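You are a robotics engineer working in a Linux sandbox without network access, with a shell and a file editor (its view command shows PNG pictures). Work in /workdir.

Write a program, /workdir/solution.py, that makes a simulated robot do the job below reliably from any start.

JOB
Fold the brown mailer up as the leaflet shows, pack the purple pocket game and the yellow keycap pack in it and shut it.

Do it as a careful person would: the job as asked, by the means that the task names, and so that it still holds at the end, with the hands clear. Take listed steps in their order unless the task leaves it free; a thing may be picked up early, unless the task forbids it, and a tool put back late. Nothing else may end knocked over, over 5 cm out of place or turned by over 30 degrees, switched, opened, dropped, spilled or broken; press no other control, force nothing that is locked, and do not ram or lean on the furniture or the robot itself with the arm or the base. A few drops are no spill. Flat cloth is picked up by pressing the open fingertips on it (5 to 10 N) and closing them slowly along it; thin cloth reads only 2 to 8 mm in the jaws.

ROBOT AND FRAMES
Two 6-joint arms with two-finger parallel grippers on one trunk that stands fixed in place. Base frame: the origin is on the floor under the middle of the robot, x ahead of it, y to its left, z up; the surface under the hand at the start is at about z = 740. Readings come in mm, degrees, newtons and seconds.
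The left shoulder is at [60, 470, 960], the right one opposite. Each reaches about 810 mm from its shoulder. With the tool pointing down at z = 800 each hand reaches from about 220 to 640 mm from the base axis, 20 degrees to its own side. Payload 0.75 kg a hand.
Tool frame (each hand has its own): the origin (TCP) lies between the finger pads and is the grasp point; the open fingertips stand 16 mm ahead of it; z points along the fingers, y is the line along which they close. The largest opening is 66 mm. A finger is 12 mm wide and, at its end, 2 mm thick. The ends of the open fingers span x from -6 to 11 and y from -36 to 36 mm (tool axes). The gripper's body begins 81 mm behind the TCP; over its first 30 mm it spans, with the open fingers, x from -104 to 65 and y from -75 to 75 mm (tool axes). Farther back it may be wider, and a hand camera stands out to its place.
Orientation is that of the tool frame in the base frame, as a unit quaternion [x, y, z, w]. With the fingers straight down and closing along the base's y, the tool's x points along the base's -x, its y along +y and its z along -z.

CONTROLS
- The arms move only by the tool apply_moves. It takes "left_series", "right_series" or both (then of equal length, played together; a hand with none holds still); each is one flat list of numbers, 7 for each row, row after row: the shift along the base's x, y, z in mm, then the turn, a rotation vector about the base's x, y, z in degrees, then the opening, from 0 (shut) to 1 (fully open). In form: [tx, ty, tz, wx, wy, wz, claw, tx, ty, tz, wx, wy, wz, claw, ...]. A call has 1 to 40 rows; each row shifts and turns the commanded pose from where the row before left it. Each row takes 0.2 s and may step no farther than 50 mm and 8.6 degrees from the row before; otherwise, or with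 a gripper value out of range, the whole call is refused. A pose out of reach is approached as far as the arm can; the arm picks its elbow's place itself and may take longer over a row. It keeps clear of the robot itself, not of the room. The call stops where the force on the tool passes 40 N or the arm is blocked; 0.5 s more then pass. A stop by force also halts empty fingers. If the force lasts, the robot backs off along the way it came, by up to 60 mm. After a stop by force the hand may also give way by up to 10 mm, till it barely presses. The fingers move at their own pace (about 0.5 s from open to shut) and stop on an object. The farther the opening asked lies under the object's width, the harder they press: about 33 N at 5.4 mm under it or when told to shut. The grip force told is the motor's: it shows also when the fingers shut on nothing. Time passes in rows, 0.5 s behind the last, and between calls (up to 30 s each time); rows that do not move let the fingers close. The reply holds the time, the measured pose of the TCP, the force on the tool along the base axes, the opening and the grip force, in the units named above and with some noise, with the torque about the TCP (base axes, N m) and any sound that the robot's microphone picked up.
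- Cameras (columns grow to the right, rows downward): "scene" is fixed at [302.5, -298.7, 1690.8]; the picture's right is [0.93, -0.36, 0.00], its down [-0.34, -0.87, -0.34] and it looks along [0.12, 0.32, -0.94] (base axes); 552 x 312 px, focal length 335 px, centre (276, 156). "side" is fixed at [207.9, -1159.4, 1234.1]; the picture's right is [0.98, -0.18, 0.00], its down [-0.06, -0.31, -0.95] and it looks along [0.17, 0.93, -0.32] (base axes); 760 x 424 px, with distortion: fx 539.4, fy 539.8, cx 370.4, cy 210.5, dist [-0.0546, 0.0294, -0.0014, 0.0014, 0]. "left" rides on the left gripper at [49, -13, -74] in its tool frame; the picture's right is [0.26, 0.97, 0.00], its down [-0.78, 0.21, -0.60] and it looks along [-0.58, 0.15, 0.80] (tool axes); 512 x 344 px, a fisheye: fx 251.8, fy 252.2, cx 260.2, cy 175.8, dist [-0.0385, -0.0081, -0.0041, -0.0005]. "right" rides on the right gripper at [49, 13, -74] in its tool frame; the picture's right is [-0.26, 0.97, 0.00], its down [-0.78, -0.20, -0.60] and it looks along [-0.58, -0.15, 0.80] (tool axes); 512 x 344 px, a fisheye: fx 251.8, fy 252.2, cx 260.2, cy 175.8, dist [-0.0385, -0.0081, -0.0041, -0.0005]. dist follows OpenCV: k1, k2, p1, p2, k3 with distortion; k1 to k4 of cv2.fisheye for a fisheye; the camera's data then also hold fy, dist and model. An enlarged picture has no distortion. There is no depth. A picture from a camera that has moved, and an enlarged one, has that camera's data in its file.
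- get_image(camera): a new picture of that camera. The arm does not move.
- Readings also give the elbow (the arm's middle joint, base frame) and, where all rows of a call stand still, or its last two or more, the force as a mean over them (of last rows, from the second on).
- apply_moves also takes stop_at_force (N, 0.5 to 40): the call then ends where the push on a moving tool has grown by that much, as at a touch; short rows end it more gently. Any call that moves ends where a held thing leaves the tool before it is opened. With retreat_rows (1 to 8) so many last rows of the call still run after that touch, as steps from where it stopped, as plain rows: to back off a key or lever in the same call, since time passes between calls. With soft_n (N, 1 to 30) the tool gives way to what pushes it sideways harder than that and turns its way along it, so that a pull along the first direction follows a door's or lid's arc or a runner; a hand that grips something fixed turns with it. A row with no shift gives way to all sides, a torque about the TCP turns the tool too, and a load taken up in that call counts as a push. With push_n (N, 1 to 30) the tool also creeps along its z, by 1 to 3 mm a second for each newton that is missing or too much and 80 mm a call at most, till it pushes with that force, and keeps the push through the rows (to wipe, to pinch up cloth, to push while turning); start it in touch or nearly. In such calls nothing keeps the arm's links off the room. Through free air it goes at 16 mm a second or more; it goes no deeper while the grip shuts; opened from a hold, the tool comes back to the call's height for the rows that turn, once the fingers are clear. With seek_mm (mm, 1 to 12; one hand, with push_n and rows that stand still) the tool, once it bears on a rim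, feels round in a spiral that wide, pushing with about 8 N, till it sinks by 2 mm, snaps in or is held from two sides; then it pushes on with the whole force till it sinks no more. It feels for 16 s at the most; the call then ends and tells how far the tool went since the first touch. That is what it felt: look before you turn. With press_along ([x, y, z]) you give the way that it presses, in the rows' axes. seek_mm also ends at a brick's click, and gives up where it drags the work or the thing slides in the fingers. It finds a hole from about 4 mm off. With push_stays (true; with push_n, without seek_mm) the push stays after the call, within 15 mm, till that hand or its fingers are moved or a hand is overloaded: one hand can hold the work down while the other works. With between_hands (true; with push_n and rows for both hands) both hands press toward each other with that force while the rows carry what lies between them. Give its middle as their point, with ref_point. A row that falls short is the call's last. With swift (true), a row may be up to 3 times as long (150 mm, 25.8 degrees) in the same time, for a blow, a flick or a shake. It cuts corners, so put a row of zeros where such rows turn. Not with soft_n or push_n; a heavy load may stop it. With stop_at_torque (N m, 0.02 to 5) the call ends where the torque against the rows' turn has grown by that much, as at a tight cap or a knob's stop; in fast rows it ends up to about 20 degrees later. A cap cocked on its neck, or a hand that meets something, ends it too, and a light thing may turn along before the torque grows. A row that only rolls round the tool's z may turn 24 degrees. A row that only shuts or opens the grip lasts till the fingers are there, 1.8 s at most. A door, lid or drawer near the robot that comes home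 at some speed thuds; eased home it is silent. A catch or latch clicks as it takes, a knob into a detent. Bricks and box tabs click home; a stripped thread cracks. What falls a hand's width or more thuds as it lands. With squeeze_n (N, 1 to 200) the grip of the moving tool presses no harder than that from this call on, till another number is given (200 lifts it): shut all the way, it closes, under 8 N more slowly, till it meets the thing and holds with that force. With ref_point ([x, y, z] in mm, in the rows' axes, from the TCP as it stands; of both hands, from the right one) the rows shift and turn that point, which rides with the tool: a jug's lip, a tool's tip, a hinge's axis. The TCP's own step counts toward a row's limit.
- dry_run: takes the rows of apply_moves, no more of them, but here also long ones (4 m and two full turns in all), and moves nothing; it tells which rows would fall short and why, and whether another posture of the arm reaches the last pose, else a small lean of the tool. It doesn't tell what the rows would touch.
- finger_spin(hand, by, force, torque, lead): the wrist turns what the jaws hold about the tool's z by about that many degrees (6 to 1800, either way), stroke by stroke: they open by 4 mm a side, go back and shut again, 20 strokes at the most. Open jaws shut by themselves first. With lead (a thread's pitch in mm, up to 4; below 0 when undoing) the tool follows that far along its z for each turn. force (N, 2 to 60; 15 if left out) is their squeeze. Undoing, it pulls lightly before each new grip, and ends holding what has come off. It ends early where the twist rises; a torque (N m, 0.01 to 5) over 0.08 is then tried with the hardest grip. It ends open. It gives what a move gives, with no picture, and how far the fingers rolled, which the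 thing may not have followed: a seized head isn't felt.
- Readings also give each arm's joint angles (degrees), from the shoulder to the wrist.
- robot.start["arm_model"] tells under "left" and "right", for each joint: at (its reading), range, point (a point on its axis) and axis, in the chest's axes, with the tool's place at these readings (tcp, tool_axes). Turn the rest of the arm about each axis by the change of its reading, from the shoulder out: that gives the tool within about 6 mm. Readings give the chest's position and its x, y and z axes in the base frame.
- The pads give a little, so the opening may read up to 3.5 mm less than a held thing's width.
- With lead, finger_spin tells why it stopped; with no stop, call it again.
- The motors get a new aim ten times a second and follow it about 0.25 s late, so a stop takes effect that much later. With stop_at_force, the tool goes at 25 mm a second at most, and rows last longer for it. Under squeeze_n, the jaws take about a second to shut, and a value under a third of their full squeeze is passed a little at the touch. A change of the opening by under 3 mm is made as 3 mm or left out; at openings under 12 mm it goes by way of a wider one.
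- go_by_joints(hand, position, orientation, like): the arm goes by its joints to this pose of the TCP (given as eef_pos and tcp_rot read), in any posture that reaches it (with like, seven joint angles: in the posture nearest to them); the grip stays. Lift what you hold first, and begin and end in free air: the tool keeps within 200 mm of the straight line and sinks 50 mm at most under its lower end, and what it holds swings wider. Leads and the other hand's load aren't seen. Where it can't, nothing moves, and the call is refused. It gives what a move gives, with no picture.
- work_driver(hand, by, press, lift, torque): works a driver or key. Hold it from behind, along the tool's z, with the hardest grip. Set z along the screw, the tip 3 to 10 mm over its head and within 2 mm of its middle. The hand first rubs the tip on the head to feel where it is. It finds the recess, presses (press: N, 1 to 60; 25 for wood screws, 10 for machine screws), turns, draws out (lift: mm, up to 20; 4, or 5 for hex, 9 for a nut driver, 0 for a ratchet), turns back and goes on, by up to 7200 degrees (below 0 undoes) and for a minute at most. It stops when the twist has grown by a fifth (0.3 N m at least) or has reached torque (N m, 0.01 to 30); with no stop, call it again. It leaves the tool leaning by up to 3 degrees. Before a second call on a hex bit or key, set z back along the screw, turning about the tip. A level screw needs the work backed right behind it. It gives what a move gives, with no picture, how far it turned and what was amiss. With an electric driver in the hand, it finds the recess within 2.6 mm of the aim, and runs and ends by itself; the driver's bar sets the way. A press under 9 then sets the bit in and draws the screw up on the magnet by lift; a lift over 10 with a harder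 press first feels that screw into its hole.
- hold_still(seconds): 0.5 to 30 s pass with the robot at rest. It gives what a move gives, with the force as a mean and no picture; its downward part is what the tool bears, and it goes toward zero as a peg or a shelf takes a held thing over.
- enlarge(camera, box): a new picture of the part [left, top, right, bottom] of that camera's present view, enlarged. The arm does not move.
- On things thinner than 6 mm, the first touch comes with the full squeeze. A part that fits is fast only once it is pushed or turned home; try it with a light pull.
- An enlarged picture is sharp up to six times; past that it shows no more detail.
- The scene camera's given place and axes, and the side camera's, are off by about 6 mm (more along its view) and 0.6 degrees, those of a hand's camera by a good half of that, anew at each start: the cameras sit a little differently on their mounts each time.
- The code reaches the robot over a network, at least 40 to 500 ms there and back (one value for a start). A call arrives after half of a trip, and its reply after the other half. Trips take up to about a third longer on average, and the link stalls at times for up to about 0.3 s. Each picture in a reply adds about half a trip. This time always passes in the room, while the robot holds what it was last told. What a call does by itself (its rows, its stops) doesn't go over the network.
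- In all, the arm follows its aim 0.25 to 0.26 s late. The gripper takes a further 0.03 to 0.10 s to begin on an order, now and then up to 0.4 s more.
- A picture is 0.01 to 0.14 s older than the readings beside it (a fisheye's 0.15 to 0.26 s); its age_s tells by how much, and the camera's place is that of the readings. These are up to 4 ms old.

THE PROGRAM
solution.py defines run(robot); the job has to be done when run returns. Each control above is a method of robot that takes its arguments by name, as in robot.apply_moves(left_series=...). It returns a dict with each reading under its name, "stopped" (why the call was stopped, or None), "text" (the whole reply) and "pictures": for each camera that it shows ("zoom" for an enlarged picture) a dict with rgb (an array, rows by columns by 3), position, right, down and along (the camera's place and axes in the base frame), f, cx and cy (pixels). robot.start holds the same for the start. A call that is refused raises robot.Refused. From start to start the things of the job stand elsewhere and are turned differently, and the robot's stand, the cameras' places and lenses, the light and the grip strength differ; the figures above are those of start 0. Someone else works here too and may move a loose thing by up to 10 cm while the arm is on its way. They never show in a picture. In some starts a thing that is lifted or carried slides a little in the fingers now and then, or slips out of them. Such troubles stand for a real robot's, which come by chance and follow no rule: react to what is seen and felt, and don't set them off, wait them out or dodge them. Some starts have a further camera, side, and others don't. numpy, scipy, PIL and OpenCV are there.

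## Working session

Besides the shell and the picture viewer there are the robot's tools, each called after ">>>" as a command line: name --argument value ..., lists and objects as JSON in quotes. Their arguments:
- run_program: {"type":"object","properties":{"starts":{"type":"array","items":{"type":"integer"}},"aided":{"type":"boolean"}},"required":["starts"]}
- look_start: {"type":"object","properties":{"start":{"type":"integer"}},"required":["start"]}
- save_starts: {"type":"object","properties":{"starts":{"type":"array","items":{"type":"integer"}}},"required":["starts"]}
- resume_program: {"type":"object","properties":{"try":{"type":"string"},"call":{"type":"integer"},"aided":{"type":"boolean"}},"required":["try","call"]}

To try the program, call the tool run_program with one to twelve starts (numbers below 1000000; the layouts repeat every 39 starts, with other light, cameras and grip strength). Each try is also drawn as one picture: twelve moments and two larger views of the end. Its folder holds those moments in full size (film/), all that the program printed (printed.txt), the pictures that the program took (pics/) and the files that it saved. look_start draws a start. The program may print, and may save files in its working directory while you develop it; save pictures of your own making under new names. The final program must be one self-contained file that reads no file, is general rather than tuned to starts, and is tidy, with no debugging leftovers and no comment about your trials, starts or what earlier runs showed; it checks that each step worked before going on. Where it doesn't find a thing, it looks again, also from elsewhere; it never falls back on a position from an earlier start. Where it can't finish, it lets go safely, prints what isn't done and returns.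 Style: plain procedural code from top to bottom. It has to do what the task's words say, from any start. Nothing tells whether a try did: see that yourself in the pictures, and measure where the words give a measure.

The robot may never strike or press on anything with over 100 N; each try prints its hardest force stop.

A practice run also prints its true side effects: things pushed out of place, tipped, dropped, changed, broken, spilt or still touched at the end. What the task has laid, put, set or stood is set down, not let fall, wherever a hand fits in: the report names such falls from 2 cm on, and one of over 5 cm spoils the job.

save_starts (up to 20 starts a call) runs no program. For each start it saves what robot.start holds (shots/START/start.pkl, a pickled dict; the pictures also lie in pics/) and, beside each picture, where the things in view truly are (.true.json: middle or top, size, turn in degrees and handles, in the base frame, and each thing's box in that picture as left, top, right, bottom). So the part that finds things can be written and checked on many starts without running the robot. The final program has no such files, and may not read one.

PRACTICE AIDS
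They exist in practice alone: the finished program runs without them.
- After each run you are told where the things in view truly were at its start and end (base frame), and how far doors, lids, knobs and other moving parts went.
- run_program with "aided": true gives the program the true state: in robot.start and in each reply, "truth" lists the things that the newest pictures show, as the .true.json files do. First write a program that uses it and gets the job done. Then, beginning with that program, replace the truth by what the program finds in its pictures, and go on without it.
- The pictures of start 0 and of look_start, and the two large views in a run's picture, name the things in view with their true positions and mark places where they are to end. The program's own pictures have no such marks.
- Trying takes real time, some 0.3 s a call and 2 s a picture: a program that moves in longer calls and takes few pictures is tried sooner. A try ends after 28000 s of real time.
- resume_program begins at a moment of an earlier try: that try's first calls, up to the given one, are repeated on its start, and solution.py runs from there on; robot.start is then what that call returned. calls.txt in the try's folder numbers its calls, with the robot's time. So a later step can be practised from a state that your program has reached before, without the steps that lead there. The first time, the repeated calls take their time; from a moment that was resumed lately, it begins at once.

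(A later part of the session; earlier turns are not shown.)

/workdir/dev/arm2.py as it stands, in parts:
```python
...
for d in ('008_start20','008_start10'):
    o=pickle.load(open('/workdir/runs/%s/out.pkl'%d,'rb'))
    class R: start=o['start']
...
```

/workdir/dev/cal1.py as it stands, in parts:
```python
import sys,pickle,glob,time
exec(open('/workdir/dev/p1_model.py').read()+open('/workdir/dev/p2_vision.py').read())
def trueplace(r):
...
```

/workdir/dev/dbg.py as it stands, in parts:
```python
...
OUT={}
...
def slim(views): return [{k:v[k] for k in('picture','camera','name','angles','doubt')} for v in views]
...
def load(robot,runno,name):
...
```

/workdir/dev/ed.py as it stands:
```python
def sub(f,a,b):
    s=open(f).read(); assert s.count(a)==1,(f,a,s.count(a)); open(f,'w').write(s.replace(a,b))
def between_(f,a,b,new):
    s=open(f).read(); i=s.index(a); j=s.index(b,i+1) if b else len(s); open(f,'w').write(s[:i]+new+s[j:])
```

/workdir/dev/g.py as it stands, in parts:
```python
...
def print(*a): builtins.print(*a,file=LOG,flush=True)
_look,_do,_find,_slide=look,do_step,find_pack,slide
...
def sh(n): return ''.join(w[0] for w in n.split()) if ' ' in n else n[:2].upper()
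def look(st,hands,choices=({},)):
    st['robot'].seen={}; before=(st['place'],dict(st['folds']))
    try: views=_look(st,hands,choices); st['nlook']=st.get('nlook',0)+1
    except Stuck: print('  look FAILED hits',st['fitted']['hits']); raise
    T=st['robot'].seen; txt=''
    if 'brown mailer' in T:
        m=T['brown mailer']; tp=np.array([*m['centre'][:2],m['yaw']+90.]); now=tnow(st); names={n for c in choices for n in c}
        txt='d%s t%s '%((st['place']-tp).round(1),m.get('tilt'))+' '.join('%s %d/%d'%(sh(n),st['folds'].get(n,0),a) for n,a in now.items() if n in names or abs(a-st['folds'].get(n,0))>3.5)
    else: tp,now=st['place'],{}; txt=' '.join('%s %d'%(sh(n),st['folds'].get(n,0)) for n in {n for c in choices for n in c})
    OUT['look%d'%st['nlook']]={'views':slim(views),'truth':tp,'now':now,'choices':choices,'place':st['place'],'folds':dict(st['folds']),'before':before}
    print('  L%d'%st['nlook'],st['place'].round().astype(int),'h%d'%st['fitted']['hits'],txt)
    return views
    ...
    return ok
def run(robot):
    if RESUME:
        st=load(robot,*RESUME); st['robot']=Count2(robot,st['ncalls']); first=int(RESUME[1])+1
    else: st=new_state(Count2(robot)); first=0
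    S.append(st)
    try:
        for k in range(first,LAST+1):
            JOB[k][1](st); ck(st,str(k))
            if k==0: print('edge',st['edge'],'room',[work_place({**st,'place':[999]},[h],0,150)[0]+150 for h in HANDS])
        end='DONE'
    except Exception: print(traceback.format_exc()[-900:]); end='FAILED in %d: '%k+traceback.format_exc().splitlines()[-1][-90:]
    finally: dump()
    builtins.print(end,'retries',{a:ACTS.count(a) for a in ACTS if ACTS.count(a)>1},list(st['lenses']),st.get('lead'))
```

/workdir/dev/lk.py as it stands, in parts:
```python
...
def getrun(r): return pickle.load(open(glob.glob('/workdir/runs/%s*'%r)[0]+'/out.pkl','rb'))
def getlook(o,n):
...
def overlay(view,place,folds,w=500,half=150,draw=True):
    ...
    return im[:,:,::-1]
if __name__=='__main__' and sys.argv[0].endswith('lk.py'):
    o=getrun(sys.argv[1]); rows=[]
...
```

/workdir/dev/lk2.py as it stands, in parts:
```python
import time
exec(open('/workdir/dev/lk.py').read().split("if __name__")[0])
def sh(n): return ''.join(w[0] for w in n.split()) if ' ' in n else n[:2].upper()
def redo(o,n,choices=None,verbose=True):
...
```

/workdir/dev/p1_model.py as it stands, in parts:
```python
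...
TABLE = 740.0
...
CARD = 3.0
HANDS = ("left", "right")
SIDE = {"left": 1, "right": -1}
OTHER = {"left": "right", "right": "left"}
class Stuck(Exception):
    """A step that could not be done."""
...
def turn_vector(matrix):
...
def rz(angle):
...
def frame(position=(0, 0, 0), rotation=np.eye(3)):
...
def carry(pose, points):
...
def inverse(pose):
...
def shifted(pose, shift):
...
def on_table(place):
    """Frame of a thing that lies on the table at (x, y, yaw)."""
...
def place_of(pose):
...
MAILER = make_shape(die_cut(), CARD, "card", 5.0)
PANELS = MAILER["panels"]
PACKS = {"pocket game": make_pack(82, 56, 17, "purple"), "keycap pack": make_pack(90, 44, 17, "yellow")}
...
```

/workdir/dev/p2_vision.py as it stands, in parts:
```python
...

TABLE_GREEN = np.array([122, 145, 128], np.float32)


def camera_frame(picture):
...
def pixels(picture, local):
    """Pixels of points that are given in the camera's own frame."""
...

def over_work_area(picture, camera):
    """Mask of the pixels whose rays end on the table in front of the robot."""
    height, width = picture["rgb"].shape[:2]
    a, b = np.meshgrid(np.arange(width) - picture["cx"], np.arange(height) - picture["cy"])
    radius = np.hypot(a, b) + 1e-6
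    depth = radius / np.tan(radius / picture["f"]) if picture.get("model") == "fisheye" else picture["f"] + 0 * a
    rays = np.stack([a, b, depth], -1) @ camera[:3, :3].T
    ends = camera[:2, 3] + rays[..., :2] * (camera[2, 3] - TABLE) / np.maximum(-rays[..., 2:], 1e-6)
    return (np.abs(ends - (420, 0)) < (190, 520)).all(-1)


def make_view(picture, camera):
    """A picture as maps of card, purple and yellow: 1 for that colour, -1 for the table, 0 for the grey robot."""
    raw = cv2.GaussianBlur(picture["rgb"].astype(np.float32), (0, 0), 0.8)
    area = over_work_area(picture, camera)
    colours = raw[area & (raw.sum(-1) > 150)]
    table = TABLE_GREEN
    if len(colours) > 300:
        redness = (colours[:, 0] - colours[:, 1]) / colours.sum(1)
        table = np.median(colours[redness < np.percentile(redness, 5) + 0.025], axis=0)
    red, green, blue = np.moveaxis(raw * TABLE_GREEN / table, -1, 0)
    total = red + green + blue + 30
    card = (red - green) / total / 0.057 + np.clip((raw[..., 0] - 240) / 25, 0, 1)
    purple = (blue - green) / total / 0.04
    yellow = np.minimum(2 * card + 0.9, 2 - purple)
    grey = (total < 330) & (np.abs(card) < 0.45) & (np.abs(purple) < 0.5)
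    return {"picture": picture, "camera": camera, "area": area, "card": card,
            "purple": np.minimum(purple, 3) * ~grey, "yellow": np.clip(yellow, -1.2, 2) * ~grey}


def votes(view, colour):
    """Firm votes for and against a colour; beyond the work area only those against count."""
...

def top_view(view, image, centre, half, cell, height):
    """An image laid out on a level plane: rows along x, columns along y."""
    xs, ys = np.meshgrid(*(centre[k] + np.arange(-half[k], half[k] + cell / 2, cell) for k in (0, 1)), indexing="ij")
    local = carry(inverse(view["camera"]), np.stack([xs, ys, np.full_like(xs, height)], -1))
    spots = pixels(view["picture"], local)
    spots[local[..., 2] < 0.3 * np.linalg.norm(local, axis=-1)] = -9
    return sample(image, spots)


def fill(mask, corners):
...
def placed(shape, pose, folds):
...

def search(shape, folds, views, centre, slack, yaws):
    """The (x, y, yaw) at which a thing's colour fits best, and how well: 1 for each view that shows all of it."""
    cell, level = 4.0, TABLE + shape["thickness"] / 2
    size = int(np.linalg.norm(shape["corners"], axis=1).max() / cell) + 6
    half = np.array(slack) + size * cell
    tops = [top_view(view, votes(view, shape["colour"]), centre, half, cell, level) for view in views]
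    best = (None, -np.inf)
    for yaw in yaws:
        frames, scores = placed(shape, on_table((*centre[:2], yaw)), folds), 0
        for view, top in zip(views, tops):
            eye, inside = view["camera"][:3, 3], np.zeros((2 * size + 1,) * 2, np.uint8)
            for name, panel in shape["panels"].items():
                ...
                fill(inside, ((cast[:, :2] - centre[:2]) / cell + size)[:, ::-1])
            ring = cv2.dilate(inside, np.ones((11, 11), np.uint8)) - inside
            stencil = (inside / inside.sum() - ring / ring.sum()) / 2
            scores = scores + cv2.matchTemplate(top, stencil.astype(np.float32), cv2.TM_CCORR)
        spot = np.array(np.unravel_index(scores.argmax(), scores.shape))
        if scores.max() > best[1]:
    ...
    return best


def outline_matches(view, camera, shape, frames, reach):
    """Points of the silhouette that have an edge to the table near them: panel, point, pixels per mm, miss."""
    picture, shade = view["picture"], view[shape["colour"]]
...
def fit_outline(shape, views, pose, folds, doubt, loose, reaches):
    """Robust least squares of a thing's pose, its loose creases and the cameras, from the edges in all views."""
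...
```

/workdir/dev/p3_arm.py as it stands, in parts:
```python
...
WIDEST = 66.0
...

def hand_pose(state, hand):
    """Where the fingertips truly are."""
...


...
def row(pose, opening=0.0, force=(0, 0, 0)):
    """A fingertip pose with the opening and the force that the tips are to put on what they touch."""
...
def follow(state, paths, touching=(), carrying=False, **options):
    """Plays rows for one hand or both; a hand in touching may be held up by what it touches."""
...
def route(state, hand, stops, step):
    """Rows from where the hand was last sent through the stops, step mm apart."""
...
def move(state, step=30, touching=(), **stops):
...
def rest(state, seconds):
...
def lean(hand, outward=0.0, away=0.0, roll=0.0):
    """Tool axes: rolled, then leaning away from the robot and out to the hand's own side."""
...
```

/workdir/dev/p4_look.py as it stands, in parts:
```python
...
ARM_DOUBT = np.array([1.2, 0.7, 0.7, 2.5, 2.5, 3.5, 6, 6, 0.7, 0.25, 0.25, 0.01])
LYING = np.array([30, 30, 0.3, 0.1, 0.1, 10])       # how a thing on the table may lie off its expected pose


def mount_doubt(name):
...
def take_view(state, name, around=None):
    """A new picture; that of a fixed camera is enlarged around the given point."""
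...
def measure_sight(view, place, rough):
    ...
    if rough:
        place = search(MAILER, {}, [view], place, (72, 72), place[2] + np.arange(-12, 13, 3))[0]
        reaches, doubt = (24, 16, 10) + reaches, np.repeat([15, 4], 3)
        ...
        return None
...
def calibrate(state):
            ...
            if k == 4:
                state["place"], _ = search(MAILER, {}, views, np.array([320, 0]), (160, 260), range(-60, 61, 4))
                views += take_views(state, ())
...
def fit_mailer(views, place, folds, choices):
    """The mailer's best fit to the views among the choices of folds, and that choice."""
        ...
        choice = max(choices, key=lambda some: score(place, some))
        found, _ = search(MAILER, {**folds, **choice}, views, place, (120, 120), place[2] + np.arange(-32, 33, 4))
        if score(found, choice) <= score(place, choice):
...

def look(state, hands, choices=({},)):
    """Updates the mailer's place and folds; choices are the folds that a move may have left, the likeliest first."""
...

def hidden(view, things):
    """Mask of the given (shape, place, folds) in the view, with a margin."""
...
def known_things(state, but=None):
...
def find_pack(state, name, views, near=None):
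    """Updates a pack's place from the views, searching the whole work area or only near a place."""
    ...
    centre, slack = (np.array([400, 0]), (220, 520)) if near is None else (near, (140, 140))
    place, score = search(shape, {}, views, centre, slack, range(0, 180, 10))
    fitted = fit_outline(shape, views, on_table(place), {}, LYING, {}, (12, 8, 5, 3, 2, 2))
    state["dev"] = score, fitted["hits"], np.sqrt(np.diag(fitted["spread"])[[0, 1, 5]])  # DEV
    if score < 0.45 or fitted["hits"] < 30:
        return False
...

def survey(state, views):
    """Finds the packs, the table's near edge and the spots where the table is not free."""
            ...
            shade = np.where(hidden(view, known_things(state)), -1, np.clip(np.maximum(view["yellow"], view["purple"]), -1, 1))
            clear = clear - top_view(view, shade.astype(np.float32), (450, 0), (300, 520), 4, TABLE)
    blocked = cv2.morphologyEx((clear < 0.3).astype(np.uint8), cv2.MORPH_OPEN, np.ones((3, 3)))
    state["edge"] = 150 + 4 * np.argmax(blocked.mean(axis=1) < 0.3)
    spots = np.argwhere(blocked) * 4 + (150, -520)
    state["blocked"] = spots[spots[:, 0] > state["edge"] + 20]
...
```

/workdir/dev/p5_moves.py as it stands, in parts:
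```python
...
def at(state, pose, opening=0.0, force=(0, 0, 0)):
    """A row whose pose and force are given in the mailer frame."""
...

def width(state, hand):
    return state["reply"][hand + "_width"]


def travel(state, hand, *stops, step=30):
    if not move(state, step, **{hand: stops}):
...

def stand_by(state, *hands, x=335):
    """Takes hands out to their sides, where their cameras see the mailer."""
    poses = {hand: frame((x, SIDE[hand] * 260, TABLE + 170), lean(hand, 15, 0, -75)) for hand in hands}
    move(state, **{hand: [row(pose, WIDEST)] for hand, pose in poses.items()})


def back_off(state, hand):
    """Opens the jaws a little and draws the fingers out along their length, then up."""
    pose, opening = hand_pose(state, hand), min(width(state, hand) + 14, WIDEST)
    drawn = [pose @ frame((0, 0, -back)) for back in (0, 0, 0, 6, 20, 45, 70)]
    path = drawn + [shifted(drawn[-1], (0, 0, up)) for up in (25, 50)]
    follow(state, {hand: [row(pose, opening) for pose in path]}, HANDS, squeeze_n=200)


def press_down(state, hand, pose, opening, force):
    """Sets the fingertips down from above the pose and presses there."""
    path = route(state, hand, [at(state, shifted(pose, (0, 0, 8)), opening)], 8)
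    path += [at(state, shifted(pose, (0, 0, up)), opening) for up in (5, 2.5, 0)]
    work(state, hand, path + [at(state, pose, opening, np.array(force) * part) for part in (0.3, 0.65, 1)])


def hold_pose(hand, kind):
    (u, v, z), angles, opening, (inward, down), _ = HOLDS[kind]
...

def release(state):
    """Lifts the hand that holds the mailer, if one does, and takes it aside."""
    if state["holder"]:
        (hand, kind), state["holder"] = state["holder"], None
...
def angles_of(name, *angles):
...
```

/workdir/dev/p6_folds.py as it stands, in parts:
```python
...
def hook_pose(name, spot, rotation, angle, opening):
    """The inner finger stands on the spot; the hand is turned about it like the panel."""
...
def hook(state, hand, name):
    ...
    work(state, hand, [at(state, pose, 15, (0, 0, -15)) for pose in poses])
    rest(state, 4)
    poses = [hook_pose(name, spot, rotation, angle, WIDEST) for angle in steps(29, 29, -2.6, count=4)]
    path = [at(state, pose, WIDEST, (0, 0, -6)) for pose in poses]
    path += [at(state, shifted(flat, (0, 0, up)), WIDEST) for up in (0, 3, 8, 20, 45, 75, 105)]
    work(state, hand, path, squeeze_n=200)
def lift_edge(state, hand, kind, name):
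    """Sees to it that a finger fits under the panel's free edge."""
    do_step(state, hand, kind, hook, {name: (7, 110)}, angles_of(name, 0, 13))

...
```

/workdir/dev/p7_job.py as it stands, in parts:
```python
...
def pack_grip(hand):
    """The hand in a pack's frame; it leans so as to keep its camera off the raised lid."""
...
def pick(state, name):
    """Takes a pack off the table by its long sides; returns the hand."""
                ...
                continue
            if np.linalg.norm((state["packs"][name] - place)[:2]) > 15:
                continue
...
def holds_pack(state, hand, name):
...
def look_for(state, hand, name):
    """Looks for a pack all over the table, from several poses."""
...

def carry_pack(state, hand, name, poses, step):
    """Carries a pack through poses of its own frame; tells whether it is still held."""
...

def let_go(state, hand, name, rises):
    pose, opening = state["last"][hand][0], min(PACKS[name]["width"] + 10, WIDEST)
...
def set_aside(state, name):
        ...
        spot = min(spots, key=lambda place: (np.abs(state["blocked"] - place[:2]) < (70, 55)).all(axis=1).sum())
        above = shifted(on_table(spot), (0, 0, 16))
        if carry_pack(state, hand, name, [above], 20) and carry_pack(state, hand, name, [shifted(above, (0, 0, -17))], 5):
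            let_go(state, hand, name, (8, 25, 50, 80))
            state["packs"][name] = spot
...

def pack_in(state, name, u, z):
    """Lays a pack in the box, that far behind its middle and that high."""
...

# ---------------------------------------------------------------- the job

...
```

View /workdir/dev/m.png

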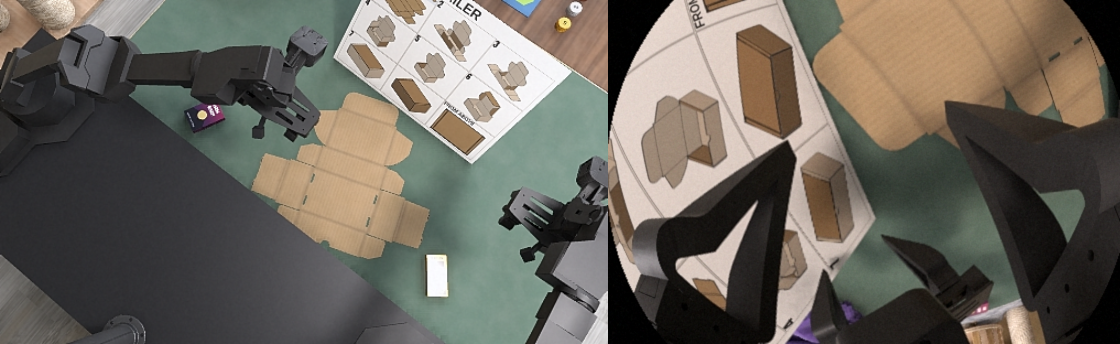

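```bash
cd /workdir/dev; cat > sd.py <<'EOF'
import pickle,sys,glob,re,numpy as np
exec(open('/workdir/dev/p1_model.py').read())
for d in sys.argv[1:]:
  for run in sorted(glob.glob('/workdir/runs/%s*'%d)):
    o=pickle.load(open(run+'/out.pkl','rb')); log=open(run+'/log.txt').read() if glob.glob(run+'/log.txt') else open(run+'/printed.txt').read()
    for h,n0 in re.findall(r'roll_side (.) \w+ outer @(\d+)',log):
        hand={'l':'left','r':'right'}[h]; s=''; low=False
        for n in range(int(n0)+1,int(n0)+50):
            if n not in o['trace']: continue
            name,moved,H,txt,tp,stop,heard,pl=o['trace'][n]; a=dict(p.split(':') for p in txt.split() if ':' in p)
            P,w,f=H[hand]; P=inverse(on_table(pl if tp is None else tp))@P; tip=min((carry(P,(0,k*w/2,0)) for k in(1,-1)),key=lambda p:abs(p[1]))
            if int(a.get(h+'o',0))>20 and tip[2]<90: low=True; s+=' (%s,%s,%s|%d,%d%s)'%(a.get(h+'o'),a.get(h+'t','-'),a.get(h+'i'),abs(tip[1]),tip[2],'*' if heard else '')
            elif low and tip[2]>=90: s+=' END %s,%s,%s'%(a.get(h+'o'),a.get(h+'t','-'),a.get(h+'i')); break
            elif not low and tip[2]>95 and h+'i' in a: s=' hook %s'%a[h+'i']
        print(run[14:],h,s)
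EOF
python3 sd.py 070 071 073_start2 073_start12; grep -n "li \|ri " /workdir/runs/073_start2*/log.txt | cut -c15-130 | head -8; cat > /tmp/t.py <<'EOF'
exec(open('/workdir/dev/lk2.py').read())
o=getrun('073_start12')
for n in (25,26): L,f=redo(o,n); print([v['name'] for v in L['v']],f['errors'].get('left inner'))
L=getlook(o,25); cv2.imwrite('m.png',np.hstack([overlay(v,L['place'],L['folds'],400,half=200) for v in L['v']]))
EOF
OMP_NUM_THREADS=1 python3 /tmp/t.py
```

```text
070_start20 l  hook 12 (90,39,32|41,77) (90,67,33|39,57) (89,97,28|42,37) (90,98,42|45,23) (88,96,64|62,15) (88,95,66|62,15) (88,89,74|64,15) (89,69,108|75,14) (89,80,100|76,6*) END 89,80,98
070_start20 r  hook 12 (90,38,33|38,76) (90,66,36|37,56) (90,92,32|39,37) (90,98,42|43,23) (90,98,59|56,18) (90,98,59|57,17) (88,97,63|58,17) (88,92,69|59,17) (88,91,70|60,17) (88,90,72|60,16) (88,89,73|60,15) END 51,56,43
070_start20 r  hook 43 (51,56,43|77,81) (69,59,45|58,64) (90,62,46|35,50) (90,74,56|39,35) (87,83,63|44,20) (88,80,81|59,14) (88,85,79|60,11) (88,82,84|61,11) (89,70,109|72,10) (89,72,107|72,10) (89,78,102|72,9) (89,80,100|72,8*) END 89,80,98
071_start20 l  hook 12 (90,39,32|42,77) (90,65,33|36,58) (90,91,30|38,37) (90,98,43|45,22) (90,98,43|44,22) (90,98,50|52,19) (89,72,108|76,15) (89,74,106|75,14) (89,80,99|76,13*) END 89,80,98
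071_start20 r  hook 12 (90,40,31|37,76) (90,66,32|31,57) (89,91,29|33,37) (90,98,39|38,23) (90,98,43|42,19) (89,70,109|72,16) (89,78,102|72,14) (89,80,100|72,13*) END 89,80,98
073_start21 r  hook 12 (90,38,33|40,76) (90,63,35|35,58) (90,88,32|36,37) (90,98,41|42,21) (90,98,44|45,20) (89,75,105|75,14) (89,76,103|75,13) (89,78,102|75,13) (89,80,100|75,13*) END 89,80,98
073_start21 l  hook 11 (90,44,31|37,74) (90,69,31|32,55) (90,91,29|33,37) (90,98,38|39,24) (90,98,44|43,21) (89,73,107|72,16) (89,75,105|72,17) (89,76,103|73,17) (89,78,101|72,17) END 89,79,99
073_start22 r  hook 12 (90,36,33|38,77) (90,61,35|32,59) (90,87,33|34,38) (90,93,44|39,24) (88,94,46|42,21) (89,73,107|73,15) (89,73,106|73,15) (89,74,106|73,15) (89,76,104|73,15) END 89,76,102
073_start22 l  hook 12 (90,39,34|41,75) (90,65,35|36,56) (90,89,33|37,37) (90,94,44|43,24) (89,95,46|44,21) (89,72,107|75,14) (89,73,107|75,14) (89,74,106|75,14) (89,75,104|75,14) END 89,76,102
073_start12 l  hook 20 (90,22,52|40,77) (90,22,81|34,57) (86,17,105|35,38) (86,8,127|43,23) (86,8,127|42,23) (74,1,83|43,18) (60,10,90|58,12) END 57,7,61
073_start12 l  hook 63 (54,10,83|82,79) (67,12,96|61,65) (86,12,102|39,50) (80,13,111|38,33) (82,3,122|40,31) (82,4,122|41,28) (70,5,113|25,89) END None,6,70
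073_start12 l  (49,6,70|213,11) END 80,18,97
073_start12 l  hook 70 (54,12,79|81,80) (68,15,91|59,67) (87,16,99|39,50) (82,9,118|40,31) (74,-,91|43,28) (59,12,95|59,20) END 64,2,32
073_start21/log.txt:47:  L23 [381   7   1] h539 d[ 4.7 -0.  -0.8] t0 ri 98/98 ro 89/89
073_start21/log.txt:52:  L26 [381   6   1] h532 d[ 4.9 -1.3 -0.1] t0 li 10/11
073_start21/log.txt:53:  L27 [382   4   0] h439 d[ 4.5 -2.2 -1.2] t0 li 98/99 lo 88/89
073_start21/log.txt:61:  L31 [383   4   0] h480 d[ 4.9 -1.4 -0.1] t0 rt 80/94 ri 98/85
073_start21/log.txt:63:  L32 [383   1  -1] h514 d[ 4.9 -1.7 -0.6] t0 rt 80/95 ri 98/84 FL 66/68
073_start21/log.txt:66:  L33 [382   1  -1] h487 d[ 5.4 -1.5 -0.5] t0 rt 80/95 ri 98/84 LI 2/0
073_start21/log.txt:67:  L34 [382   2   0] h562 d[ 4.5 -0.1 -0.4] t0 lw 86/91 LI 2/0 rt 80/95 ri 98/84
073_start21/log.txt:68:  L35 [382   2   0] h549 d[ 5.2  0.2 -1. ] t0 lt 80/94 li 98/86 lw 86/91 LI 2/0 rt 80/94 ri 9
L25 true li -999 | est 6 d [ 1.6  0.3 -0.3] h 588 t0.3
      6: 0 | 10: -136
['scene', 'side', 'left'] 1.7699072969602094
L26 true li -999 | est 15 d [ 1.6 -0.3  0.2] h 614 t0.4
      7: -711 | 15: 0
['scene', 'side', 'left'] 1.235473511044081
```

View /workdir/dev/m.png

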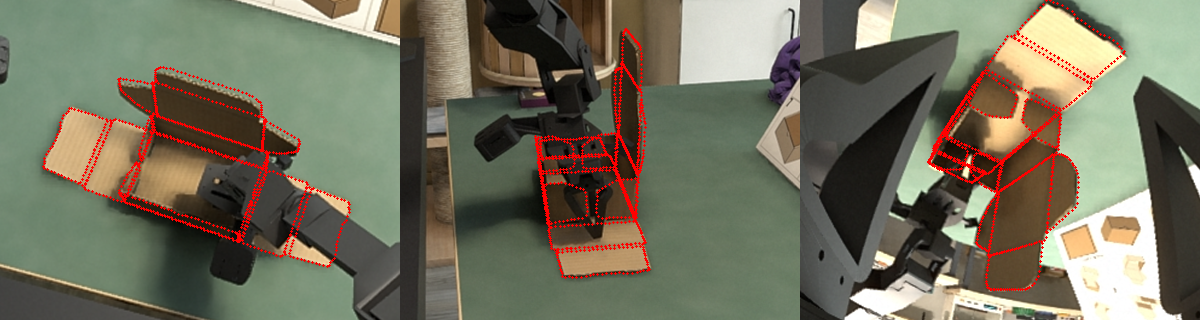

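```bash
cd /workdir/dev; cat > /tmp/e.py <<'EOF'
import sys; sys.path.insert(0,'/workdir/dev')
from ed import *
sub('p2_vision.py','''def search(shape, folds, views, centre, slack, yaws):
    """The (x, y, yaw) at which a thing's colour fits best, and how well: 1 for each view that shows all of it."""
    cell, level = 4.0, TABLE + shape["thickness"] / 2
    size = int(np.linalg.norm(shape["corners"], axis=1).max() / cell) + 6
''','''def search(shape, folds, views, centre, slack, yaws, shun=1):
    """The (x, y, yaw) at which a thing's colour fits best, and how well: 1 for each view that shows all of it.

    The same colour in a ring around the thing counts against the place, shun times over.
    """
    cell, level, gap = 4.0, TABLE + shape["thickness"] / 2, int(shape["thickness"] / 8)
    size = int(np.linalg.norm(shape["corners"], axis=1).max() / cell) + gap + 6
''')
sub('p2_vision.py','''            ring = cv2.dilate(inside, np.ones((11, 11), np.uint8)) - inside
            stencil = (inside / inside.sum() - ring / ring.sum()) / 2
            scores = scores + cv2.matchTemplate(top, stencil.astype(np.float32), cv2.TM_CCORR)
''','''            ring = cv2.dilate(inside, None, iterations=gap + 5) - cv2.dilate(inside, None, iterations=gap)
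            for image, stencil in ((top, inside), (-np.maximum(top, shun * top), ring)):
                scores = scores + cv2.matchTemplate(image, np.float32(stencil / stencil.sum() / 2), cv2.TM_CCORR)
''')
sub('p4_look.py','range(0, 180, 10))','range(0, 180, 10), 4)')
sub('p6_folds.py','''    rest(state, 4)
    poses = [hook_pose(name, spot, rotation, angle, WIDEST)''','''    rest(state, 4)
    if width(state, hand) > 40:
        state["folds"][name] = 12
    poses = [hook_pose(name, spot, rotation, angle, WIDEST)''')
sub('p6_folds.py','{name: (7, 110)}, angles_of(name, 0, 13))','{name: (3, 110)}, [{}])')
sub('p7_job.py','''            if np.linalg.norm((state["packs"][name] - place)[:2]) > 15:''','''            shift = state["packs"][name] - place
            if np.linalg.norm(shift[:2]) > 15 or abs((shift[2] + 90) % 180 - 90) > 20:''')
EOF
python3 /tmp/e.py
cat > pk.py <<'EOF'
exec(open('/workdir/dev/lk.py').read().split("if __name__")[0])
def repack(o,k):
    P=o[k]; v=[{**make_view(x['picture'],x['camera']),**x} for x in P['views']]; st={'place':P['st']['place'],'folds':P['st']['folds'],'packs':dict(P['st']['packs'])}
    ok=find_pack(st,P['name'],v,P['near']); T=P['true']; p=st['packs'].get(P['name'])
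    d=(p-(*T[0]['centre'][:2],T[0]['yaw']+90)) if T and p is not None else np.zeros(3); d[2]=(d[2]+90)%180-90
    return v,st,'%s%s%s %.1f/%d h%d %s'%(P['name'][0],'' if P['near'] is None else 'n','' if ok else ' NO',st['dev'][0],len(v),st['dev'][1],d.round().astype(int))
if __name__=='__main__' and sys.argv[0].endswith('pk.py'):
  for r in sys.argv[1:]:
    for run in sorted(glob.glob('/workdir/runs/%s*'%r)):
        o=pickle.load(open(run+'/out.pkl','rb')); print(run[14:],' | '.join(repack(o,k)[2] for k in o if k.startswith('pack')))
EOF
OMP_NUM_THREADS=1 python3 pk.py 067 071 073; python3 -c "
import cv2,numpy as np
a=np.zeros((5,5),np.uint8);a[2,2]=1;print(cv2.dilate(a,None,iterations=0).sum())"
```

```text
067_start20 p 7.1/14 h806 [0 1 0] | k NO 2.4/14 h2 [ 1  5 -1] | pn 2.1/3 h238 [0 2 0] | kn 0.8/3 h128 [1 2 0]
071_start20 pn 1.6/3 h148 [-1  2  0] | kn 1.2/3 h142 [0 4 0]
073_start1 p 6.9/14 h824 [1 2 0] | k 3.4/14 h388 [300 456  52] | pn 2.0/3 h223 [2 2 0] | pn 1.8/3 h234 [2 2 0] | kn 0.7/3 h92 [299 440  52] | kn 0.9/3 h95 [301 464  52] | kn 0.6/3 h93 [301 455  52] | kn 0.6/3 h73 [302 474  52] | kn 0.6/3 h76 [305 474  51]
073_start12 p 8.6/14 h916 [1 1 1] | k 6.4/14 h738 [ 3  0 -1] | pn 1.3/3 h136 [2 1 1] | kn 2.1/3 h113 [3 1 0]
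073_start21 p 6.0/14 h653 [ 8 -1 -1] | k 3.2/14 h753 [ 4  2 -1] | pn 2.3/3 h223 [ 8 -1 -2] | kn 2.4/3 h202 [ 2  1 -1] | pn 2.4/3 h234 [ 7 -2 -1] | kn 2.1/3 h198 [ 1  2 -1]
073_start22 p 8.3/14 h794 [2 0 0] | k NO 2.3/14 h7 [5 2 0] | pn 1.8/3 h104 [ 2 -1  1] | kn 0.6/3 h65 [4 2 0] | pn 1.7/3 h160 [0 0 0] | kn 1.8/3 h228 [3 3 0]
1
```

```bash
cd /workdir/dev; cat > /tmp/t.py <<'EOF'
exec(open('/workdir/dev/pk.py').read().split("if __name__==")[0])
rows=[]
for r in ('073_start1','073_start22'):
    o=getrun(r+'/..'+'/'+r) if 0 else pickle.load(open('/workdir/runs/%s/out.pkl'%r,'rb'))
    v,st,txt=repack(o,'pack2'); print(txt,st['place'],st['packs'])
    tops=[top_view(x,votes(x,'yellow'),(420,0),(220,520),4,748) for x in v]
    a=np.clip(np.sum(tops,0)*25+128,0,255).astype(np.uint8); rows.append(cv2.resize(cv2.cvtColor(a,cv2.COLOR_GRAY2BGR),(600,255)))
    c=o['pack2']['true'][0]['centre']; ims=[]
    for x in v:
        l=carry(inverse(x['camera']),c); p=pixels(x['picture'],l); h,w=x['card'].shape
        if l[2]>0 and 10<p[0]<w-10 and 10<p[1]<h-10:
            A=np.array([[1,0,50-p[0]],[0,1,50-p[1]]]); ims.append(np.vstack([cv2.warpAffine(x['picture']['rgb'][:,:,::-1],A,(100,100)),cv2.cvtColor(cv2.warpAffine(np.clip(x['yellow']*80+128,0,255).astype(np.uint8),A,(100,100)),cv2.COLOR_GRAY2BGR)]))
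    im=np.zeros((255,700,3),np.uint8); s=np.hstack(ims)[:,:700]; im[:200,:s.shape[1]]=s; rows[-1]=np.hstack([rows[-1],im])
cv2.imwrite('m.png',np.vstack(rows))
EOF
OMP_NUM_THREADS=1 python3 /tmp/t.py; grep pack /workdir/runs/073_start22/log.txt | head -2
```

```text
k 3.4/14 h388 [300 456  52] [ 294.9 -168.5   18.5] {'pocket game': array([275.1, 214.5,  63. ]), 'keycap pack': array([586.5,  12.5,  87.7])}
k NO 2.3/14 h7 [5 2 0] [242.1 -49.7   7.3] {'pocket game': array([335.8, 266.1,  80.1]), 'keycap pack': array([ 318.1, -322. ,  134.4])}
  pack poc True [335.8 266.1  80.1] 7.23 800 true ([334.0, 266.0, 748.0], 80.0)
  pack key True [ 318.1 -322.   134.4] 4.79 635 true ([313.0, -324.0, 748.0], 134.0)
```

View /workdir/dev/m.png

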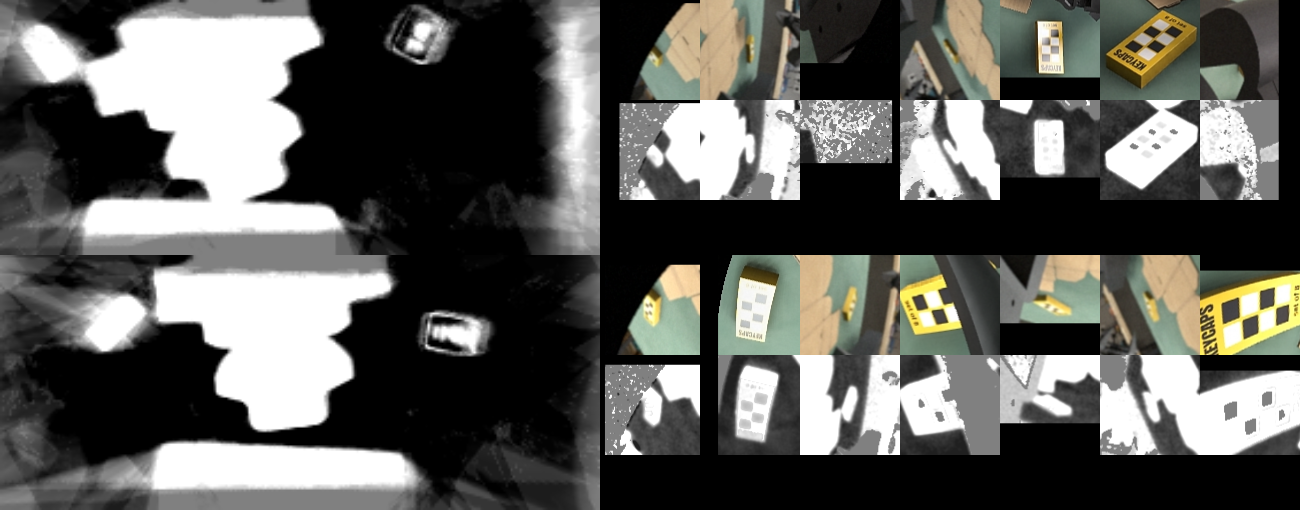

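```bash
cd /workdir/dev; cat > /tmp/e.py <<'EOF'
import sys; sys.path.insert(0,'/workdir/dev')
from ed import *
between_('p2_vision.py','def search(','def outline_matches','''def with_ring(inside, gap):
    """Weights that average over a mask, and over a ring around it."""
    ring = cv2.dilate(inside, None, iterations=gap + 5) - cv2.dilate(inside, None, iterations=gap)
    return np.float32(inside / inside.sum()), np.float32(ring / ring.sum())


def peak(scores, centre, slack, yaw):
    spot = np.array(np.unravel_index(scores.argmax(), scores.shape))
    return float(scores.max()), np.array([*(centre[:2] - np.array(slack) + spot * CELL), yaw], float)


def search_mailer(folds, views, centre, slack, yaws):
    """The (x, y, yaw) at which the mailer's silhouette fits the views best."""
    size, level, peaks = 72, TABLE + CARD / 2, []
    tops = [top_view(view, votes(view, "card"), centre, np.array(slack) + size * CELL, level) for view in views]
    for yaw in yaws:
        frames, scores = placed(MAILER, on_table((*centre[:2], yaw)), folds), 0
        for view, top in zip(views, tops):
            eye, inside = view["camera"][:3, 3], np.zeros((2 * size + 1,) * 2, np.uint8)
            for name, panel in PANELS.items():
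                corners = carry(frames[name], np.insert(panel["outline"], 2, CARD / 2, axis=1))
                cast = eye + (corners - eye) * (eye[2] - level) / np.maximum(eye[2] - corners[:, 2:], 20)
                fill(inside, ((cast[:, :2] - centre[:2]) / CELL + size)[:, ::-1])
            scores = scores + cv2.matchTemplate(top, np.subtract(*with_ring(inside, 0)), cv2.TM_CCORR)
        peaks.append(peak(scores, centre, slack, yaw))
    return max(peaks, key=lambda found: found[0])[1]


def search_pack(shape, views, centre, slack):
    """How well (0 to 1) and at which (x, y, yaw) the views together show a pack with bare table all around it."""
    size, peaks = 20, []
    top = np.clip(sum(top_view(view, votes({**view, "area": 1}, shape["colour"]), centre, np.array(slack) + size * CELL,
                               TABLE + shape["thickness"] / 2) for view in views) / 1.5, -1, 1)
    for yaw in range(0, 180, 10):
        inside = np.zeros((2 * size + 1,) * 2, np.uint8)
        fill(inside, (shape["corners"] @ rz(yaw)[:2, :2].T / CELL + size)[:, ::-1])
        inside, ring = with_ring(inside, 1)
        scores = cv2.matchTemplate(top, inside, cv2.TM_CCORR) - cv2.matchTemplate(np.maximum(top, 2 * top), ring, cv2.TM_CCORR)
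        peaks.append(peak(scores / 2, centre, slack, yaw))
    return max(peaks, key=lambda found: found[0])


''')
sub('p2_vision.py','TABLE_GREEN = np.array([122, 145, 128], np.float32)\n','TABLE_GREEN = np.array([122, 145, 128], np.float32)\nCELL = 4.0      # mm per pixel of a top view\n')
sub('p2_vision.py','def top_view(view, image, centre, half, cell, height):','def top_view(view, image, centre, half, height):')
sub('p2_vision.py','half[k] + cell / 2, cell)','half[k] + CELL / 2, CELL)')
sub('p4_look.py','search(MAILER, {}, [view], place, (72, 72), place[2] + np.arange(-12, 13, 3))[0]','search_mailer({}, [view], place, (72, 72), place[2] + np.arange(-12, 13, 3))')
sub('p4_look.py','state["place"], _ = search(MAILER, {}, views,','state["place"] = search_mailer({}, views,')
sub('p4_look.py','found, _ = search(MAILER, {**folds','found = search_mailer({**folds')
sub('p4_look.py','place, score = search(shape, {}, views, centre, slack, range(0, 180, 10), 4)','score, place = search_pack(shape, views, centre, slack)')
sub('p4_look.py','(450, 0), (300, 520), 4, TABLE)','(450, 0), (300, 520), TABLE)')
sub('p4_look.py','150 + 4 * np.argmax','150 + CELL * np.argmax')
sub('p4_look.py','np.argwhere(blocked) * 4 +','np.argwhere(blocked) * CELL +')
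EOF
python3 /tmp/e.py; sed -i 's/%.1f\/%d h/%.2f\/%d h/' pk.py; OMP_NUM_THREADS=1 python3 pk.py 067 071 073; grep -n "search(" p*.py g.py
```

```text
067_start20 p 0.91/14 h806 [0 1 0] | k 0.52/14 h607 [ 1  5 -1] | pn 0.84/3 h238 [0 2 0] | kn 0.79/3 h128 [1 2 0]
071_start20 pn 0.87/3 h148 [-1  2  0] | kn 0.74/3 h142 [0 4 0]
073_start1 p 0.85/14 h819 [1 2 0] | k 0.52/14 h140 [36  1 89] | pn 0.85/3 h223 [2 2 0] | pn 0.81/3 h232 [2 2 0] | kn NO 0.21/3 h20 [298 392  52] | kn NO 0.16/3 h0 [301 455  52] | kn NO 0.19/3 h10 [301 454  52] | kn NO 0.15/3 h1 [300 454  52] | kn NO 0.15/3 h3 [299 346  51]
073_start12 p 0.88/14 h916 [1 1 1] | k 0.80/14 h737 [ 3  0 -1] | pn 0.61/3 h138 [2 1 1] | kn 0.92/3 h116 [3 1 0]
073_start21 p 0.86/14 h655 [ 8  0 -1] | k 0.56/14 h270 [-16 -24  90] | pn 0.89/3 h223 [ 8 -1 -2] | kn 0.94/3 h202 [ 2  1 -1] | pn 0.90/3 h234 [ 7 -2 -1] | kn 0.94/3 h198 [ 1  2 -1]
073_start22 p 0.97/14 h793 [2 0 0] | k 0.51/14 h641 [5 2 0] | pn 0.79/3 h103 [ 2 -1  1] | kn 0.67/3 h65 [4 2 0] | pn 0.84/3 h160 [0 0 0] | kn 0.92/3 h228 [3 3 0]
p3_arm.py:202:            number = re.search(r"row (\d+)", stopped)
```

```bash
cd /workdir/dev; cat > /tmp/e.py <<'EOF'
import sys; sys.path.insert(0,'/workdir/dev')
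from ed import *
between_('p2_vision.py','''    size, peaks = 20, []''','''    for yaw in range(0, 180, 10):''','''    size, top, peaks = 20, 0, []
    for view in views:
        image = votes({**view, "area": 1}, shape["colour"]) * np.clip(view["steepness"] / 0.35 - 1, 0, 1)
        top = top + top_view(view, np.float32(image), centre, np.array(slack) + size * CELL, TABLE + shape["thickness"] / 2)
    top = np.clip(top / 1.2, -1, 1)
''')
between_('p2_vision.py','def over_work_area','def make_view','''def rays_of(picture, camera):
    """The direction in which each pixel looks, near enough."""
    height, width = picture["rgb"].shape[:2]
    a, b = np.meshgrid(np.arange(width) - picture["cx"], np.arange(height) - picture["cy"])
    radius = np.hypot(a, b) + 1e-6
    depth = radius / np.tan(radius / picture["f"]) if picture.get("model") == "fisheye" else picture["f"] + 0 * a
    return np.stack([a, b, depth], -1) @ camera[:3, :3].T / np.hypot(radius, depth)[..., None]


''')
sub('p2_vision.py','''    area = over_work_area(picture, camera)
''','''    rays = rays_of(picture, camera)
    ends = camera[:2, 3] + rays[..., :2] * (camera[2, 3] - TABLE) / np.maximum(-rays[..., 2:], 1e-6)
    area = (np.abs(ends - (420, 0)) < (190, 520)).all(-1)
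''')
sub('p2_vision.py','grey = (total < 330) & (np.abs(card) < 0.45) & (np.abs(purple) < 0.5)','grey = (total < 330) & (np.abs(card) < 0.45) & (np.abs(purple) < 0.5) | (total < 70)')
sub('p2_vision.py','"area": area, "card": card,','"area": area, "steepness": -rays[..., 2], "card": card,')
EOF
python3 /tmp/e.py; OMP_NUM_THREADS=1 python3 pk.py 067 071 073
```

```text
067_start20 p 0.94/14 h818 [0 1 0] | k 0.93/14 h606 [ 1  5 -1] | pn 0.86/3 h238 [0 2 0] | kn 0.91/3 h128 [1 2 0]
071_start20 pn 0.90/3 h148 [-1  2  0] | kn 0.85/3 h143 [0 4 0]
073_start1 p 0.92/14 h824 [1 2 0] | k 0.90/14 h307 [5 4 0] | pn 0.86/3 h223 [2 2 0] | pn 0.84/3 h227 [2 2 0] | kn NO 0.29/3 h18 [298 392  52] | kn NO 0.15/3 h0 [301 455  52] | kn NO 0.30/3 h14 [301 454  52] | kn NO 0.27/3 h35 [300 454  52] | kn NO 0.25/3 h39 [299 346  51]
073_start12 p 0.95/14 h916 [1 1 1] | k 0.92/14 h739 [ 3  0 -1] | pn 0.73/3 h135 [2 1 1] | kn 0.93/3 h116 [3 1 0]
073_start21 p 0.91/14 h660 [ 8  0 -1] | k 0.95/14 h747 [ 4  2 -1] | pn 0.90/3 h223 [ 8 -1 -2] | kn 0.96/3 h202 [ 2  1 -1] | pn 0.91/3 h234 [ 7 -2 -1] | kn 0.96/3 h198 [ 1  2 -1]
073_start22 p 0.97/14 h793 [2 0 0] | k 0.95/14 h641 [5 2 0] | pn 0.80/3 h103 [ 2 -1  1] | kn 0.78/3 h66 [4 2 0] | pn 0.86/3 h160 [0 0 0] | kn 0.94/3 h228 [3 3 0]
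```

```bash
cd /workdir/dev; cat > /tmp/e.py <<'EOF'
import sys; sys.path.insert(0,'/workdir/dev')
from ed import *
between_('p4_look.py','def look(state','def hidden(','''def stand_by(state, *hands, x=335):
    """Takes hands out to their sides, where their cameras see the mailer."""
    poses = {hand: frame((x, SIDE[hand] * 260, TABLE + 170), lean(hand, 15, 0, -75)) for hand in hands}
    move(state, **{hand: [row(pose, WIDEST)] for hand, pose in poses.items()})


def look(state, hands, choices=({},)):
    """Updates the mailer's place and folds; choices are the folds that a move may have left, the likeliest first."""
    free = [hand for hand in hands if width(state, hand) > WIDEST - 3]
    for elsewhere in (None, 400, 290):
        if elsewhere and free:
            stand_by(state, *free, x=elsewhere)
        fitted, choice = fit_mailer(take_views(state, hands), state["place"], state["folds"], choices)
        state["fitted"] = fitted  # DEV
        if fitted["hits"] > 130:
            state["place"] = place_of(fitted["pose"])
            state["folds"].update({name: fitted["folds"][name] for name in choice})
            return
    raise Stuck("the mailer was lost from sight")


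''')
between_('p5_moves.py','def stand_by','def back_off','')
between_('p5_moves.py','def width(','def travel','')
sub('p3_arm.py','def hand_pose(','''def width(state, hand):
    return state["reply"][hand + "_width"]


def hand_pose(''')
sub('p4_look.py','''    if score < 0.45 or''','''    if score < 0.48 or''')
sub('p4_look.py','''def survey(''','''def held_pack(state, hand, name, grip):
    """The hand's pose in the frame of the pack that it holds, which may have slid from the given grip."""
    view = take_view(state, hand)
    view["yellow"][hidden(view, known_things(state)[:1])] = 0
    pose = hand_pose(state, hand)
    fitted = fit_outline(PACKS[name], [view], pose @ inverse(grip), {}, IN_JAWS, {}, (24, 16, 10, 6, 4, 3, 2))
    state["dev"] = fitted, view  # DEV
    return inverse(fitted["pose"]) @ pose if fitted["hits"] > 20 else grip


def survey(''')
sub('p4_look.py','''expected pose
''','''expected pose
IN_JAWS = np.array([6, 1, 3, 1, 5, 1.0])            # and a pack between the fingers
''')
between_('p7_job.py','def carry_pack','def let_go','''def carry_pack(state, hand, name, grip, poses, step):
    """Carries a pack through poses of its own frame; tells whether it is still held."""
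    path = route(state, hand, [row(pose @ grip) for pose in poses], step)
    return follow(state, {hand: path}, HANDS, carrying=True) and holds_pack(state, hand, name)


''')
sub('p7_job.py','''        above = shifted(on_table(spot), (0, 0, 16))
        if carry_pack(state, hand, name, [above], 20) and carry_pack(state, hand, name, [shifted(above, (0, 0, -17))], 5):
''','''        if all(carry_pack(state, hand, name, pack_grip(hand), [shifted(on_table(spot), (0, 0, up))], step)
               for up, step in ((16, 20), (-1, 5))):
''')
between_('p7_job.py','def pack_in','# ---------------------------------------------------------------- the job','''def lower_into_box(state, hand, name, u, z):
    """Carries a pack over the side wall and down to its place; tells whether it got there."""
    box, grip, s = on_table(state["place"]), pack_grip(hand), SIDE[hand]
    if not carry_pack(state, hand, name, grip, [box @ frame((0, s * v, up)) for v, up in ((250, 18), (160, 74))], 25):
        return False
    grip = held_pack(state, hand, name, grip)
    down = [box @ frame(point) for point in ((0, 0, z + 4), (u, 0, z + 2), (u, 0, z - 1))]
    return (carry_pack(state, hand, name, grip, [box @ frame((0, 0, 74))], 25)
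            and carry_pack(state, hand, name, grip, down, 8)
            and (hand_pose(state, hand) - down[-1] @ grip)[2, 3] < 9)


def pack_in(state, name, u, z):
    """Lays a pack in the box, that far behind its middle and that high."""
    for _ in range(4):
        hand = pick(state, name)
        look(state, [OTHER[hand]])
        if lower_into_box(state, hand, name, u, z):
            let_go(state, hand, name, (8, 20, 45, 75, 95))
            del state["packs"][name]
            move(state, **{hand: [at(state, frame((-30, SIDE[hand] * 200, 115)) @ pack_grip(hand), WIDEST)]})
            stand_by(state, hand)
            return
        back_off(state, hand)
        look_for(state, hand, name)
    raise Stuck("the " + name + " could not be packed")


''')
sub('p7_job.py','''            release(state)
            return
''','''            let_all_go(state)
            return
''')
sub('p7_job.py','''def run(robot):''','''def let_all_go(state):
    """Frees whatever the hands hold or pin, and takes them clear."""
    for hand in HANDS:
        if not (state["holder"] and state["holder"][0] == hand) and hand_pose(state, hand)[2, 3] < TABLE + 160:
            back_off(state, hand)
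    release(state)
    stand_by(state, *HANDS)


def run(robot):''')
sub('g.py','''    try: views=_look(st,hands,choices); st['nlook']''','''    try: _look(st,hands,choices); views=LV[0]; st['nlook']''')
sub('g.py','''def look(st,''','''LV=[None]; _tv=take_views; _held=held_pack
def take_views(st,hands): LV[0]=_tv(st,hands); return LV[0]
def held_pack(st,hand,name,grip):
    g=_held(st,hand,name,grip); f,v=st['dev']; d=g@inverse(grip); d=inverse(d); T=[x for n,x in st['robot'].seen.items() if n.endswith(name) and 'goal' not in n]
    print('  held',name[:3],'h',f['hits'],'shift',d[:3,3],turn_vector(d[:3,:3]),'est-true',T and carry(f['pose'],(0,0,8.5))-T[0]['centre'],T and T[0].get('tilt'),'@%d'%st['robot'].n)
    OUT['held%d'%st['robot'].n]={'views':slim([v]),'pose':hand_pose(st,hand),'grip':grip,'name':name,'true':T,'place':st['place'],'folds':dict(st['folds'])}
    return g
def look(st,''')
EOF
python3 /tmp/e.py; ./go.sh 8
```

```text
(no output)
```

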